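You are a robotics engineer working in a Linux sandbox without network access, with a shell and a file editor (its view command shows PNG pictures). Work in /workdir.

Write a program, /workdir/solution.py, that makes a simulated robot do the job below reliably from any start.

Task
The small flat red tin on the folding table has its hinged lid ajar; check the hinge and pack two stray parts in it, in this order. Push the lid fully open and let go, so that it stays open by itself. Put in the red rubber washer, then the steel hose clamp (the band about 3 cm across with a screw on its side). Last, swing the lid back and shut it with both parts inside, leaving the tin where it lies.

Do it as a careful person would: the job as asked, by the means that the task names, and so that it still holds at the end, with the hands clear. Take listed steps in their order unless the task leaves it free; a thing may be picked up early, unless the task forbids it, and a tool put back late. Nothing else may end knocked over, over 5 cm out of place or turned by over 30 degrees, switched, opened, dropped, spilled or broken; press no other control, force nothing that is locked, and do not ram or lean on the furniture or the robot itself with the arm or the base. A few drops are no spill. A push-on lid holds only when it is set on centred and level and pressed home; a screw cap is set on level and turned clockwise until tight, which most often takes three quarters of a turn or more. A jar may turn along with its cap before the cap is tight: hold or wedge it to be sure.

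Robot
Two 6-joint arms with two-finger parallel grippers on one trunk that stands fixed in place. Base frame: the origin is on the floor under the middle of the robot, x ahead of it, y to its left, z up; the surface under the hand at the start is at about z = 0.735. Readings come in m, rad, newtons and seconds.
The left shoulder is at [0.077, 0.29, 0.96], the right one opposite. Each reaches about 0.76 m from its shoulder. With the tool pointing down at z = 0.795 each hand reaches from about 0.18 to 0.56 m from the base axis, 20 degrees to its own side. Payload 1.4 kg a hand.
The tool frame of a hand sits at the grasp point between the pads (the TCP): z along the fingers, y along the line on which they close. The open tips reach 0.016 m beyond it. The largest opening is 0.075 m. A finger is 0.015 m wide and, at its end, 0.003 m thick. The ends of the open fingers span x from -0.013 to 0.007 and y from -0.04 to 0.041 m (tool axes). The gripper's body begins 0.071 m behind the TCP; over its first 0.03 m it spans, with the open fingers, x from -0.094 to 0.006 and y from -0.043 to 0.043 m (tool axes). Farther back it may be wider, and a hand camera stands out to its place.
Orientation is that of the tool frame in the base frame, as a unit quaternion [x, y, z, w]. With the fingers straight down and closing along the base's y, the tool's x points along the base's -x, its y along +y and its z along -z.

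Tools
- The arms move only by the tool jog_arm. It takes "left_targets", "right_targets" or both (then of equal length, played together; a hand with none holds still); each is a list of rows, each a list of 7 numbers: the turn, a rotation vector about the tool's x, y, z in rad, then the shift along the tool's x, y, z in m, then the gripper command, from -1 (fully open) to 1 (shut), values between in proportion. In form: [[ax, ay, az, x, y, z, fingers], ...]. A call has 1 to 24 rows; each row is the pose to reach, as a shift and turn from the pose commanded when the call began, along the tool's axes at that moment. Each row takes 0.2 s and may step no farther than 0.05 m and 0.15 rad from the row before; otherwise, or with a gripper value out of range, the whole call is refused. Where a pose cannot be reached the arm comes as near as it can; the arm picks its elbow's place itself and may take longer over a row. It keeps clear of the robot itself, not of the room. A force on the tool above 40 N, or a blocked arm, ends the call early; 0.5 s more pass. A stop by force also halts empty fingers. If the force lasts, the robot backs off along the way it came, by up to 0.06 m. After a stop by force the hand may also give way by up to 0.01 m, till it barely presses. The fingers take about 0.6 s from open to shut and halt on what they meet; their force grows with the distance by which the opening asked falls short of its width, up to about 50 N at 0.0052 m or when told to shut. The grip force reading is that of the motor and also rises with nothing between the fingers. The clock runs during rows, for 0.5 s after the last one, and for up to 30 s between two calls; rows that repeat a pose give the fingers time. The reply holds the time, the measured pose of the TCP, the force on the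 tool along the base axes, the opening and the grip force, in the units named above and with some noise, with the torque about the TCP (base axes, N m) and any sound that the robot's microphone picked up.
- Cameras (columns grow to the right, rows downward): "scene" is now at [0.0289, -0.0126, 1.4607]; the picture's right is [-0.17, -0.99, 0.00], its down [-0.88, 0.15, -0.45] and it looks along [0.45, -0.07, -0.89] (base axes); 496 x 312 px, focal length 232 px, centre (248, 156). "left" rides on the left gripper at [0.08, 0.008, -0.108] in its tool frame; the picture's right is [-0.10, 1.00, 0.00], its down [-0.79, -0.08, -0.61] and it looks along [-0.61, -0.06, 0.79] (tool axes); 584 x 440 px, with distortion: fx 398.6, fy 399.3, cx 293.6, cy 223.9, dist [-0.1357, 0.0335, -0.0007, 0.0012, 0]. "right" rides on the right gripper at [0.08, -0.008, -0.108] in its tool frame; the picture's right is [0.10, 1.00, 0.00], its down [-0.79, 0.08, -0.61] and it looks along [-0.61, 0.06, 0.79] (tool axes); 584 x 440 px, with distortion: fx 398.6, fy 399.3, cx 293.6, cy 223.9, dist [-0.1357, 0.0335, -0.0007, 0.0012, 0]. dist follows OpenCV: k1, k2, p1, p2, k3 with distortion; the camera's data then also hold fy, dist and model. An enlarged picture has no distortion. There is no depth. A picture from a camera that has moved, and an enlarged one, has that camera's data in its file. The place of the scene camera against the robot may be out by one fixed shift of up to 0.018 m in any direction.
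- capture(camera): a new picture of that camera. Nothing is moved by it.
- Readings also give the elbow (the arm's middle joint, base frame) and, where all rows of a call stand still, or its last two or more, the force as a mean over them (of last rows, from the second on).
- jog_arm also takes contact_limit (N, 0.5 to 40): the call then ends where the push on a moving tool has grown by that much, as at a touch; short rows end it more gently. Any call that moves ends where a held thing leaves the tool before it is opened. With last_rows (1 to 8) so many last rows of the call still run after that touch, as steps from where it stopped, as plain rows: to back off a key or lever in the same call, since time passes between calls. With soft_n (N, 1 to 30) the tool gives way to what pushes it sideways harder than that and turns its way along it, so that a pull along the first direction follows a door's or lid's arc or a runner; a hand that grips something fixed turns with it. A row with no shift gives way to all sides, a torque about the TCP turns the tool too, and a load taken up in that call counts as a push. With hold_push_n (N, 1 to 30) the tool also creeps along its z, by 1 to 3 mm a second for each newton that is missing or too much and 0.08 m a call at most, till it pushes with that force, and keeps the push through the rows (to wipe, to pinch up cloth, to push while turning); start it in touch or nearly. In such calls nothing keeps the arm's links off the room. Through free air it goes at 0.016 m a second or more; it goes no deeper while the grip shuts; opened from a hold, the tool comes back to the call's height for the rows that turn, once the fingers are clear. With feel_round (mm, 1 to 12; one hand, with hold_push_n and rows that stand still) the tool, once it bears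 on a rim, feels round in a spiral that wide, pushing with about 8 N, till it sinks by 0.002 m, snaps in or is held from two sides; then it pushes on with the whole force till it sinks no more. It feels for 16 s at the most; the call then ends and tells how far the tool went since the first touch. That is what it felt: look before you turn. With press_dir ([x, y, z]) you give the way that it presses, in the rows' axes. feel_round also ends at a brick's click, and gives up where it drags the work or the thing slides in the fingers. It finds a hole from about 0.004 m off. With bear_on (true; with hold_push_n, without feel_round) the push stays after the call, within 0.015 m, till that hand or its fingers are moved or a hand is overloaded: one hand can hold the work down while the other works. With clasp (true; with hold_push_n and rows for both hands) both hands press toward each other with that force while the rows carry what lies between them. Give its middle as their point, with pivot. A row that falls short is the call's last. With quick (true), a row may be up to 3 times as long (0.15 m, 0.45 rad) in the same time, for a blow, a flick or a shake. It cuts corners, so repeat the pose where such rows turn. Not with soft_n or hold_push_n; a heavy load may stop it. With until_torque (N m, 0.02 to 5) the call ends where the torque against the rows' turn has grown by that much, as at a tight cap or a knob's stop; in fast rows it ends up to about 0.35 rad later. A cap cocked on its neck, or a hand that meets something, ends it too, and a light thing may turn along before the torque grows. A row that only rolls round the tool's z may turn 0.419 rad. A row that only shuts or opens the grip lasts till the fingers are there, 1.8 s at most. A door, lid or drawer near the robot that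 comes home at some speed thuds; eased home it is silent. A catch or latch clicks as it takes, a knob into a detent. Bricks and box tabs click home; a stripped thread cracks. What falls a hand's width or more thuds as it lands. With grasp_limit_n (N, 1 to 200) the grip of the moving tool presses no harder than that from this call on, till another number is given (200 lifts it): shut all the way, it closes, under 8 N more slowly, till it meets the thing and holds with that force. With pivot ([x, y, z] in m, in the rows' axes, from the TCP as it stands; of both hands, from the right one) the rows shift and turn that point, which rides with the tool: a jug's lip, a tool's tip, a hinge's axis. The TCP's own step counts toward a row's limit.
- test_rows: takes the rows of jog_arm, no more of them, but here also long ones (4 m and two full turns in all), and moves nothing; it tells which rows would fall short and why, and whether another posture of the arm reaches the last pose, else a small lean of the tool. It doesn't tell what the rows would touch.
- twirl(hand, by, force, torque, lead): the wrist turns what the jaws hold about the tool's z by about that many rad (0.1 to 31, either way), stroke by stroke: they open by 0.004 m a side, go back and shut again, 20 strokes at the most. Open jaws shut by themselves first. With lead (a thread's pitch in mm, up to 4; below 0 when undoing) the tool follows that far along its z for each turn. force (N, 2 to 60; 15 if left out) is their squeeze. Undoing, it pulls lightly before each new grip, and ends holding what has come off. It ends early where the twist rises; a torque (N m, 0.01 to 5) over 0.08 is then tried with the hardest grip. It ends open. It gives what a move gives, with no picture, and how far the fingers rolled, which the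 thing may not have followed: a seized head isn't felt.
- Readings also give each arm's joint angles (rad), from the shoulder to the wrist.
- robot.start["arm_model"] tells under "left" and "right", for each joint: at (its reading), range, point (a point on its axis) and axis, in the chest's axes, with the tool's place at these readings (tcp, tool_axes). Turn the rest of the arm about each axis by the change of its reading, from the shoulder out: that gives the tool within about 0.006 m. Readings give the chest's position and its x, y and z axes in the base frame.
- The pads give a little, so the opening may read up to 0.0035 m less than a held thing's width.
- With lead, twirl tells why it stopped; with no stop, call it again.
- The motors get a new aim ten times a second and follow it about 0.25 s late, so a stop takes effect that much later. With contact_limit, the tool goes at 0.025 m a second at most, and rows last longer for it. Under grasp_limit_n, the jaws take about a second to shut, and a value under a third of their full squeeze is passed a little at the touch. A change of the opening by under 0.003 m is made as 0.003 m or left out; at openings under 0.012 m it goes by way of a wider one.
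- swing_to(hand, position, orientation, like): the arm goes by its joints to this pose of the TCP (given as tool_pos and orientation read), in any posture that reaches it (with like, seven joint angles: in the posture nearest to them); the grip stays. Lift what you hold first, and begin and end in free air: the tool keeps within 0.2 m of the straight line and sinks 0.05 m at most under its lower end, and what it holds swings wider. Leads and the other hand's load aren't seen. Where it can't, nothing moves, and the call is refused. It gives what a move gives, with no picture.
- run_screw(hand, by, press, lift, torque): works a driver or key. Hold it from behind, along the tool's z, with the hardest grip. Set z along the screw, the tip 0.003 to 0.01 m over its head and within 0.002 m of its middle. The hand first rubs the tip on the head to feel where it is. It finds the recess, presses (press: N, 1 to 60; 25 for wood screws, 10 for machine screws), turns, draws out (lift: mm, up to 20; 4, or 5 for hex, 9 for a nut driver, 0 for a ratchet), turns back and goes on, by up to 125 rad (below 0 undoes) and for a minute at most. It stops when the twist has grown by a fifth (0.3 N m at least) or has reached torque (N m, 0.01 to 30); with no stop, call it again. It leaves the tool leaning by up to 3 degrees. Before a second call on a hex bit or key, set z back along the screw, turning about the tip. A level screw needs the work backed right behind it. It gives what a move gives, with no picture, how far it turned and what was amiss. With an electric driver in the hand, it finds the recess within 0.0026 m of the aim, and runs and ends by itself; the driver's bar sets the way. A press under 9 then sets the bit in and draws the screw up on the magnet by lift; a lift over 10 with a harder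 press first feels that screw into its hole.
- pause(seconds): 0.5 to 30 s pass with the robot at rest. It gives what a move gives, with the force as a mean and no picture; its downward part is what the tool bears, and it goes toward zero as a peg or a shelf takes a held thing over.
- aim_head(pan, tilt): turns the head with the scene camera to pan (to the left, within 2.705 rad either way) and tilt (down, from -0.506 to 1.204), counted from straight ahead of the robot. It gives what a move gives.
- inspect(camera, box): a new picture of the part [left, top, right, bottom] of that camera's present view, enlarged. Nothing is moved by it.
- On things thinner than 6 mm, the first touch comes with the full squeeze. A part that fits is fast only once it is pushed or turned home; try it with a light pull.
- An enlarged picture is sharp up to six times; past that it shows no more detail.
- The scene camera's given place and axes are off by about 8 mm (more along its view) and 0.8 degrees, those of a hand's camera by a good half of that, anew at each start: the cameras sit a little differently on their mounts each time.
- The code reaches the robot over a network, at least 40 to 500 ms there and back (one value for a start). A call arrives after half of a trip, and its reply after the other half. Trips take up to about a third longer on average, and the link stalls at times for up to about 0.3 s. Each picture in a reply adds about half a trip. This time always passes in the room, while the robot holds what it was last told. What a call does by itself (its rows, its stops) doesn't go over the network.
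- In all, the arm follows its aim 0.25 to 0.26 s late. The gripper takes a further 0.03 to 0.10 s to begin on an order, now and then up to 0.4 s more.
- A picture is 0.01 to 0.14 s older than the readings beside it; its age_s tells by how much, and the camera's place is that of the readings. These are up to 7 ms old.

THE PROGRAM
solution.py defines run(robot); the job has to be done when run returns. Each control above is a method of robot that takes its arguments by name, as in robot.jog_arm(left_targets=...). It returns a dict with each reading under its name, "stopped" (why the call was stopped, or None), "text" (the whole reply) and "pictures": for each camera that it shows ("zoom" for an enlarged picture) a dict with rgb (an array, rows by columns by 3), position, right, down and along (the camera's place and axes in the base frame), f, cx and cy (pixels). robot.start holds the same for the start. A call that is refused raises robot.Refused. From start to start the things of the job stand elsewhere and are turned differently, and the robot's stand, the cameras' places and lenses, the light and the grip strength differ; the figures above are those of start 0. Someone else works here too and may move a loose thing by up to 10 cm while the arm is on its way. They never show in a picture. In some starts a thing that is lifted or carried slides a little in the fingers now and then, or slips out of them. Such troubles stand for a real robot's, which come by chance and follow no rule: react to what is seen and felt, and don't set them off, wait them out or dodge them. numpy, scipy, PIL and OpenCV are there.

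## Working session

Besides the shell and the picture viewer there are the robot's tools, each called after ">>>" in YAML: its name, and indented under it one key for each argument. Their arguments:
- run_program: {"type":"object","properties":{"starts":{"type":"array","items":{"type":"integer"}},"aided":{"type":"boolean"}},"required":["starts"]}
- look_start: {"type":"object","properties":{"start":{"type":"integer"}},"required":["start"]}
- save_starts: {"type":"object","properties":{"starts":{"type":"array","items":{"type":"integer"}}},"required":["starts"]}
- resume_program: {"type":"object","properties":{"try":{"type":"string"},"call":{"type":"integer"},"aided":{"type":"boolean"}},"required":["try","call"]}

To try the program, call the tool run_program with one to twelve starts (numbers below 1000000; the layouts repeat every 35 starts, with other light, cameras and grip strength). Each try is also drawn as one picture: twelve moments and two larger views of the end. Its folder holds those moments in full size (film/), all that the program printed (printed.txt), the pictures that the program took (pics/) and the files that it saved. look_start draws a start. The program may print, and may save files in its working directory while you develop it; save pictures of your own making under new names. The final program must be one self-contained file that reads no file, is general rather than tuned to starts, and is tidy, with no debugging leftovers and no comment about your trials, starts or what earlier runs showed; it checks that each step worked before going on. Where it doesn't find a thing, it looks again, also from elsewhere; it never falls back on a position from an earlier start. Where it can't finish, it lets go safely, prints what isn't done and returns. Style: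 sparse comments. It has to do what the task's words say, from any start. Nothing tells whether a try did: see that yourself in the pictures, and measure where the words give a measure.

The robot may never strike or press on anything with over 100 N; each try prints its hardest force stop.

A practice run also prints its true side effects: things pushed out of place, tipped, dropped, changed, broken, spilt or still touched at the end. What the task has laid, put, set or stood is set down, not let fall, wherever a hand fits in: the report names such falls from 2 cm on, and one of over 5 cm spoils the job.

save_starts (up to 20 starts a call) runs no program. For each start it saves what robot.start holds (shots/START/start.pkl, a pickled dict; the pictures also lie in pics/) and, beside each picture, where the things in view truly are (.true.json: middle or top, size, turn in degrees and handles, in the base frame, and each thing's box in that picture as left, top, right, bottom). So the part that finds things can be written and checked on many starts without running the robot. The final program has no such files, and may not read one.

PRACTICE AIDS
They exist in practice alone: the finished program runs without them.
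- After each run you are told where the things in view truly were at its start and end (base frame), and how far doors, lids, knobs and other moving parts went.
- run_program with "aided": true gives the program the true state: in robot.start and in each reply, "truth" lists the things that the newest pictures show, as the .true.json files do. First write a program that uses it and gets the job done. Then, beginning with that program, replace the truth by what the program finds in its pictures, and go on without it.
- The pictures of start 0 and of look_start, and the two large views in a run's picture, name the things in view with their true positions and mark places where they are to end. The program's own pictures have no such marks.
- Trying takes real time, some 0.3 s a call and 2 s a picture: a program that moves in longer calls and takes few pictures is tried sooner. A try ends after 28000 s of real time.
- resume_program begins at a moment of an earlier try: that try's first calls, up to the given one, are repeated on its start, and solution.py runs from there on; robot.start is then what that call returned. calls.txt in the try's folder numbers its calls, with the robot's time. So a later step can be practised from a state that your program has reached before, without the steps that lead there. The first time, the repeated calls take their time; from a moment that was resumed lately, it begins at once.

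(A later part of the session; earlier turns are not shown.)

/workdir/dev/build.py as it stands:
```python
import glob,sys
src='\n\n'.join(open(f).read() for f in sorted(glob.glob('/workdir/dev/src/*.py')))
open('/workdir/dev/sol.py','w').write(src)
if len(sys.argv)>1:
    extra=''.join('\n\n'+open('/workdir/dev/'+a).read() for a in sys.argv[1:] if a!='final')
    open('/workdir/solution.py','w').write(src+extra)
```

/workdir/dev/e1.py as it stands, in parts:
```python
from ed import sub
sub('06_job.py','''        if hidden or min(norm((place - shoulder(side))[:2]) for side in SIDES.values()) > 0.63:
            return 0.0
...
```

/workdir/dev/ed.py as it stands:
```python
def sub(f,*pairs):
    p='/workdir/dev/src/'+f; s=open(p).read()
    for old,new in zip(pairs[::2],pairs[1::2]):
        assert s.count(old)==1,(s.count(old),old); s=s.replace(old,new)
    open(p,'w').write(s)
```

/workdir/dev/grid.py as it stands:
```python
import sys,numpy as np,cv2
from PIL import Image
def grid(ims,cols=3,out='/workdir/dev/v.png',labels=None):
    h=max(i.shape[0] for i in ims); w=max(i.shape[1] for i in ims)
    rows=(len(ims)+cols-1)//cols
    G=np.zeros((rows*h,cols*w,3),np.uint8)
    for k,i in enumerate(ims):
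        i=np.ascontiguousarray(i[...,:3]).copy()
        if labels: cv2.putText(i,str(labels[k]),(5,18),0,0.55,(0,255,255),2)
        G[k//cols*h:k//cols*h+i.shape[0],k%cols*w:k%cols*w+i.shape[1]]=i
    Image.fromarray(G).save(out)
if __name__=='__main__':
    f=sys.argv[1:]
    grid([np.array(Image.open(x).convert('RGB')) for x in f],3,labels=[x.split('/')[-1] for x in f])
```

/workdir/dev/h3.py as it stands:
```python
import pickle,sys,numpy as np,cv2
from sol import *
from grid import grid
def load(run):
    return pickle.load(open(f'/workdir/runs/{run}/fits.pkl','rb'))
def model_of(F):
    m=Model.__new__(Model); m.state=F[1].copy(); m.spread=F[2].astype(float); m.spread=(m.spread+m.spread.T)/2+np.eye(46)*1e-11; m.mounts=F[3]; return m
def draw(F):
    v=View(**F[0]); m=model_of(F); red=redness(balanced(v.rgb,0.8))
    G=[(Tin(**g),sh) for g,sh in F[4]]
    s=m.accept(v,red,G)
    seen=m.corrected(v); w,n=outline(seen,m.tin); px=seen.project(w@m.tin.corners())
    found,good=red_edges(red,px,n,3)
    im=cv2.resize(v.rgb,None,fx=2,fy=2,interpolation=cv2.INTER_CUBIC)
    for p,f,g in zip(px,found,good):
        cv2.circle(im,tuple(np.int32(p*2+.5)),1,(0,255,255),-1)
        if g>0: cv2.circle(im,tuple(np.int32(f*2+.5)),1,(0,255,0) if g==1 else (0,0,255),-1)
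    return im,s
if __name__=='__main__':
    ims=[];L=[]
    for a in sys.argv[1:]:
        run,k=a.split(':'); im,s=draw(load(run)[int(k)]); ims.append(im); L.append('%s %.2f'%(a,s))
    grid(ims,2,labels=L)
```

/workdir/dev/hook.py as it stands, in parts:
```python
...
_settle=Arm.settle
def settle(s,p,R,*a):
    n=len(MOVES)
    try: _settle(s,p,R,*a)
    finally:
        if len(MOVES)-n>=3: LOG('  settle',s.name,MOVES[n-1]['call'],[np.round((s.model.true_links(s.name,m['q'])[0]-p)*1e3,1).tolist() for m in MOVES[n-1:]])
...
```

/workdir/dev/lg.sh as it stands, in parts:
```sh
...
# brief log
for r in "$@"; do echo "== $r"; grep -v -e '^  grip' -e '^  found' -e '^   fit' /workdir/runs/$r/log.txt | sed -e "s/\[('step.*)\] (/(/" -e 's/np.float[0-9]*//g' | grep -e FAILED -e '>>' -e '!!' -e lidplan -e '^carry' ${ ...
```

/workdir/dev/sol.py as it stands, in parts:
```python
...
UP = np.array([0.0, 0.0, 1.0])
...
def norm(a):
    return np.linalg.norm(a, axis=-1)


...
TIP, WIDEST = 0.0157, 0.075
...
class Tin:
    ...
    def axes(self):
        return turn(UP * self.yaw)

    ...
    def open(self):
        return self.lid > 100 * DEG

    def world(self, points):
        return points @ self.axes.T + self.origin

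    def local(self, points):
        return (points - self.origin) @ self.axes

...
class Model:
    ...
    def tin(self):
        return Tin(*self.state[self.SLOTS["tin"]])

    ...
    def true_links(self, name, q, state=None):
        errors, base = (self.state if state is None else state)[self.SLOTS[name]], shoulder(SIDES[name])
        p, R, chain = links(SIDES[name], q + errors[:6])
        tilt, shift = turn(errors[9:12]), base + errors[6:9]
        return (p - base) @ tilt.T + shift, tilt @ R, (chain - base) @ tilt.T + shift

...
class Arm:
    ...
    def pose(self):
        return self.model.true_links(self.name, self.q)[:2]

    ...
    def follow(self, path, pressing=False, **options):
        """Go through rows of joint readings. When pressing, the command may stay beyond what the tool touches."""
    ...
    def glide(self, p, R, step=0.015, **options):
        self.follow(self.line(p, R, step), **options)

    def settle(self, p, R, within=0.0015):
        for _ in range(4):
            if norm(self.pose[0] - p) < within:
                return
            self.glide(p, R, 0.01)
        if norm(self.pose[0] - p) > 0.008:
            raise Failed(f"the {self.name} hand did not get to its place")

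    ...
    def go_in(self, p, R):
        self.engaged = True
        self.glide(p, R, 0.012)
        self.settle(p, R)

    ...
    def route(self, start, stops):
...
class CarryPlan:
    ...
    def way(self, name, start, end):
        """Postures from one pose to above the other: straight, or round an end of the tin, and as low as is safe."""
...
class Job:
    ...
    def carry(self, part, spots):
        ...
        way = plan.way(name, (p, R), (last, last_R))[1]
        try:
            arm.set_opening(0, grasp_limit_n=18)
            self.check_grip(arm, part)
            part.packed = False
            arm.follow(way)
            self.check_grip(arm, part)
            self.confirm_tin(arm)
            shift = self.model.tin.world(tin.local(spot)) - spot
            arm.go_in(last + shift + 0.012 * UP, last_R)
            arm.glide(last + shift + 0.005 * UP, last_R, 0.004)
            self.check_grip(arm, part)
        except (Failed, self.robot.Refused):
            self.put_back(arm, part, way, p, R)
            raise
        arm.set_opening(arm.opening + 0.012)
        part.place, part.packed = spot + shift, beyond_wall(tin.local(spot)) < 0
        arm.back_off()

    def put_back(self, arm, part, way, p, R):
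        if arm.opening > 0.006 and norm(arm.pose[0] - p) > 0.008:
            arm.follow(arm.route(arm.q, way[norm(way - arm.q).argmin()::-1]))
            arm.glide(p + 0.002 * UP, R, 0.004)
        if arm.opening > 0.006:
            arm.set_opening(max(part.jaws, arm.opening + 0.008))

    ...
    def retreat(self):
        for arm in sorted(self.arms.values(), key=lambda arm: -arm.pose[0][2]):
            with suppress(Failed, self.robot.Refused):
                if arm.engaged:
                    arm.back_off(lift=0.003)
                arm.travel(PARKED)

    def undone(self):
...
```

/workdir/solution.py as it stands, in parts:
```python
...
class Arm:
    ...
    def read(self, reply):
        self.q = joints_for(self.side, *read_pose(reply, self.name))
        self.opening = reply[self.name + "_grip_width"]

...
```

```bash
cd /workdir/dev; cat > t24.py <<'E'
import numpy; numpy.set_printoptions(linewidth=250,precision=1,suppress=True)
import pickle,sys
from sol import *
from h3 import load,model_of
for a in sys.argv[1:]:
    r,c0,c1=a.split(':'); M=pickle.load(open(f'/workdir/runs/{r}/moves.pkl','rb')); F=load(r); mod=model_of(F[-1])
    print(r)
    for m in M:
        if int(c0)<=m['call']<=int(c1):
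            T=lambda q: mod.true_links(m['name'],q)[:2]; tip=lambda q: mod.tin.local(T(q)[0]+TIP*T(q)[1][:,2])*1e3
            print(m['call'],m['who'][-3:],len(m['path']),'from',tip(m['q0']),'aim',tip(m['path'][-1]),'got',tip(m['q']),'F',np.array(m['F']),'y',mod.tin.axes.T@T(m['q'])[1][:,1]*10)
E
python t24.py 032_start152:115:128 032_start148:76:96; grep -v -e '^   fit' ../runs/032_start148/log.txt | sed -e 's/np.float[0-9]*//g' | cut -c1-170 | grep -A9 'carry washer'; ls ../runs/032_start148/pics | tail -40 | head -30 | tr '\n' ' '
```

```text
032_start152
115 ['pack', 'carry', 'glide'] 2 from [  4.  240.7  57.7] aim [ 15.1 236.6  39.7] got [ 15.3 236.6  39.4] F [-4.2  2.4  3.5] y [5.8 8.1 0.1]
119 ['straddle', 'go_in', 'glide'] 3 from [ 15.3 236.6  39.4] aim [ 21.5 232.3  16. ] got [ 21.3 232.8  15.9] F [-3.6  2.1  2.4] y [5.8 8.1 0. ]
120 ['straddle', 'g', 'press'] 7 from [ 21.3 232.8  15.9] aim [ 20.2 231.2  -2.7] got [ 26.1 228.4   2.9] F [-5.7  1.9  3.9] y [5.8 8.2 0. ]
123 ['step', 'pack', 'carry'] 42 from [ 25.7 227.9   2.9] aim [-27.4  -1.1  37.4] got [-26.7  -1.5  39. ] F [-10.1   7.6   0.6] y [10.   0.8  0. ]
125 ['carry', 'go_in', 'glide'] 2 from [-26.7  -1.5  39. ] aim [-24.6  -2.5  19.2] got [-24.2  -3.4  20.8] F [-7.   5.3  1.7] y [10.   0.8  0. ]
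126 ['settle', 'settle', 'glide'] 1 from [-24.2  -3.4  20.8] aim [-24.6  -2.5  19.2] got [-23.4  -4.   20.4] F [ 1.4 -2.7  1.3] y [10.   0.8  0.1]
127 ['settle', 'settle', 'glide'] 1 from [-23.4  -4.   20.4] aim [-24.6  -2.5  19.2] got [-27.3   0.2  15.5] F [ 0.2 -0.5  0.2] y [10.   0.8 -0.1]
128 ['retreat', 'back_off', 'glide'] 1 from [-27.3   0.2  15.5] aim [-27.3   0.2  18.5] got [-28.1   1.   16.4] F [-3.4  3.5 -2.1] y [10.   0.8 -0.2]
032_start148
80 ['straddle', 'go_in', 'glide'] 2 from [-114.6  305.7   40. ] aim [-113.4  299.3   17.5] got [-117.5  299.1   15.6] F [0.  0.8 2.8] y [ 9.1  4.1 -0. ]
81 ['settle', 'settle', 'glide'] 1 from [-117.5  299.1   15.6] aim [-113.4  299.3   17.5] got [-115.9  300.1   16.2] F [ 0.7  0.2 -5.1] y [9.1 4.2 0.1]
82 ['settle', 'settle', 'glide'] 1 from [-115.9  300.1   16.2] aim [-113.4  299.3   17.5] got [-110.9  299.    18.2] F [-2.2 -0.4 -0.1] y [9.1 4.2 0.1]
83 ['settle', 'settle', 'glide'] 1 from [-110.9  299.    18.2] aim [-113.4  299.3   17.5] got [-113.2  298.4   18.2] F [ 3.5  0.7 -1.6] y [9.1 4.2 0.1]
84 ['straddle', 'g', 'press'] 7 from [-113.2  298.4   18.2] aim [-115.1  296.8    2.4] got [-116.4  296.     1.9] F [ 0.8 -0.5  2. ] y [ 9.1  4.2 -0. ]
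85 ['carry', 'straddle', 'glide'] 2 from [-116.4  296.     1.9] aim [-116.2  295.8    7. ] got [-115.5  295.4    7.5] F [ 2.7  0.  -1.4] y [9.1 4.2 0.1]
86 ['settle', 'settle', 'glide'] 1 from [-115.5  295.4    7.5] aim [-110.5  292.7    7. ] got [-110.7  293.2    7.6] F [-2.8  1.   1.4] y [9.1 4.2 0.1]
87 ['straddle', 'g', 'press'] 5 from [-110.7  293.2    7.6] aim [-114.3  294.5    0. ] got [-111.5  292.9    1.7] F [1.5 0.4 5.1] y [9.1 4.2 0.1]
90 ['step', 'pack', 'carry'] 37 from [-112.4  292.6    1.8] aim [-30.7  -8.7  36.1] got [-30.3 -11.1  36.9] F [ 2.4 -3.4  0.1] y [10.  -0.9  0. ]
92 ['carry', 'go_in', 'glide'] 2 from [-30.3 -11.1  36.9] aim [-28.9  -8.7  18.2] got [-28.   -7.7  18.7] F [ 0.  -1.3  1.8] y [10.  -0.9  0. ]
93 ['pack', 'carry', 'glide'] 2 from [-28.   -7.7  18.7] aim [-28.9  -8.7  11.2] got [-30.4  -6.6   6.5] F [-2.   1.7  2.2] y [10.  -0.9 -0. ]
95 ['carry', 'back_off', 'glide'] 5 from [-31.   -7.4   6.7] aim [-28.6  12.9  63.1] got [-30.   15.2  54.3] F [ 6.1 -7.4 -1.1] y [ 9.9 -1.  -0.2]
carry washer c1.0 left z [ 0.17 -0.3  -0.94] y [0.87 0.5  0.  ] [ 1. -0.  0.] to [-24.  -8.   4.]
  grip left (0.039,) 0.0391 0.0
  close look washer [((0.85), [-5.0, 3.0])]
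  settle left 80 [[-3.9, -0.6, -1.9], [-2.5, 0.4, -1.2], [2.5, -0.0, 0.7], [0.3, -0.9, 0.6]]
  press left 1.6 [-4.9  0.3 -2.3] (0.4470 -0.0580 yaw 5.1 lid 130.0) n [-107  291    3] t0 h [ 23 178   4] t0
  press left 1.6 [-0.9  0.  -0.2] (0.4470 -0.0580 yaw 5.1 lid 130.0) n [-107  291    3] t0 h [ 23 178   4] t0
  grip left (0,) 0.0186 15.2
  >> tin moved [ 4.  -1.   0.6] call 94 ['pack', 'carry', 'g', 'set_opening', 'jog']
  grip left (0.0303,) 0.0304 0.1
check t=220 call 98 (0.4450 -0.0630 yaw 5.1 lid 129.6) TRUE (0.4510 -0.0590 yaw 5.1 lid 130.0) n [-29  -5   7] t0 h [ 19 179   4] t0
144_left.json 144_left.png 153_zoom.json 153_zoom.png 154_zoom.json 154_zoom.png 155_zoom.json 155_zoom.png 156_zoom.json 156_zoom.png 157_zoom.json 157_zoom.png 159_zoom.json 159_zoom.png 164_right.json 164_right.png 173_left.json 173_left.png 188_zoom.json 188_zoom.png 189_zoom.json 189_zoom.png 192_right.json 192_right.png 206_zoom.json 206_zoom.png 208_scene.json 208_scene.png 209_zoom.json 209_zoom.png 
```

```bash
cd /workdir/dev; python - <<'E'
from ed import sub
sub('06_job.py','''            shift = self.model.tin.world(tin.local(spot)) - spot
            arm.go_in(last + shift + 0.012 * UP, last_R)
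            arm.glide(last + shift + 0.005 * UP, last_R, 0.004)
''','''            shift = self.model.tin.world(tin.local(spot)) - spot
            arm.go_in(last + shift + 0.012 * UP, last_R)
            arm.settle(last + shift + 0.005 * UP, last_R, within=0.003)
''','''        if arm.opening > 0.006 and norm(arm.pose[0] - p) > 0.008:
            arm.follow(arm.route(arm.q, way[norm(way - arm.q).argmin()::-1]))
            arm.glide(p + 0.002 * UP, R, 0.004)
''','''        with suppress(Failed, self.robot.Refused):
            if arm.opening > 0.006 and norm(arm.pose[0] - p) > 0.008:
                arm.follow(arm.route(arm.q, way[norm(way - arm.q).argmin()::-1]))
                arm.glide(p + 0.002 * UP, R, 0.004)
''')
E
grep -n "def settle" -A8 src/04_arm.py; sed -i 's/^def settle(s,p,R,\*a):/def settle(s,p,R,*a,**k):/; s/try: _settle(s,p,R,\*a)/try: _settle(s,p,R,*a,**k)/' hook.py; cat > t25.py <<'E'
import numpy; numpy.set_printoptions(linewidth=250,precision=1,suppress=True)
import pickle,sys,glob
from sol import *
from h3 import load,model_of
out=[]
for r in sorted(glob.glob('/workdir/runs/03[12]_*')):
    r=r.split('/')[-1]; M=pickle.load(open(f'/workdir/runs/{r}/moves.pkl','rb')); mod=model_of(load(r)[-1])
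    for a,m,b in zip(M,M[1:],M[2:]):
        if m['who'][-2:]==['carry','glide'] and 'back_off' in b['who']:
            T=lambda q: mod.true_links(m['name'],q)[0]
            out.append(np.r_[len(m['path']),(T(m['q'])-T(m['path'][-1]))*1e3])
o=np.array(out); print(len(o),np.sort(o[:,3]),np.sort(norm(o[:,1:])))
E
python build.py; python t25.py
```

```text
65:    def settle(self, p, R, within=0.0015):
66-        for _ in range(4):
67-            if norm(self.pose[0] - p) < within:
68-                return
69-            self.glide(p, R, 0.01)
70-        if norm(self.pose[0] - p) > 0.008:
71-            raise Failed(f"the {self.name} hand did not get to its place")
72-
73-    def loaded(self, q, force):
49 [-4.7 -3.3 -3.1 -2.6 -2.4 -2.4 -2.1 -1.8 -1.2 -1.2 -1.1 -1.1 -1.  -0.9 -0.9 -0.7 -0.7 -0.5 -0.5 -0.3 -0.3 -0.1 -0.1  0.1  0.1  0.3  0.4  0.4  0.6  1.2  1.2  1.7  1.7  1.8  1.8  1.9  1.9  2.2  2.3  2.3  2.4  2.7  3.4  3.4  3.5  3.6  4.2  7.   8.1] [0.3 0.5 0.9 0.9 1.  1.  1.1 1.1 1.3 1.3 1.3 1.4 1.4 1.5 1.7 1.8 1.9 2.  2.1 2.1 2.1 2.2 2.2 2.2 2.3 2.3 2.4 2.5 2.5 2.5 2.5 2.5 2.7 3.  3.2 3.3 3.3 3.4 4.2 4.2 4.4 4.5 4.9 5.  5.4 5.7 5.7 7.8 8.8]
```

```bash
cd /workdir/dev; python build.py hook.py; python -c "import ast;ast.parse(open('/workdir/solution.py').read())"
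```

```text
(no output)
```

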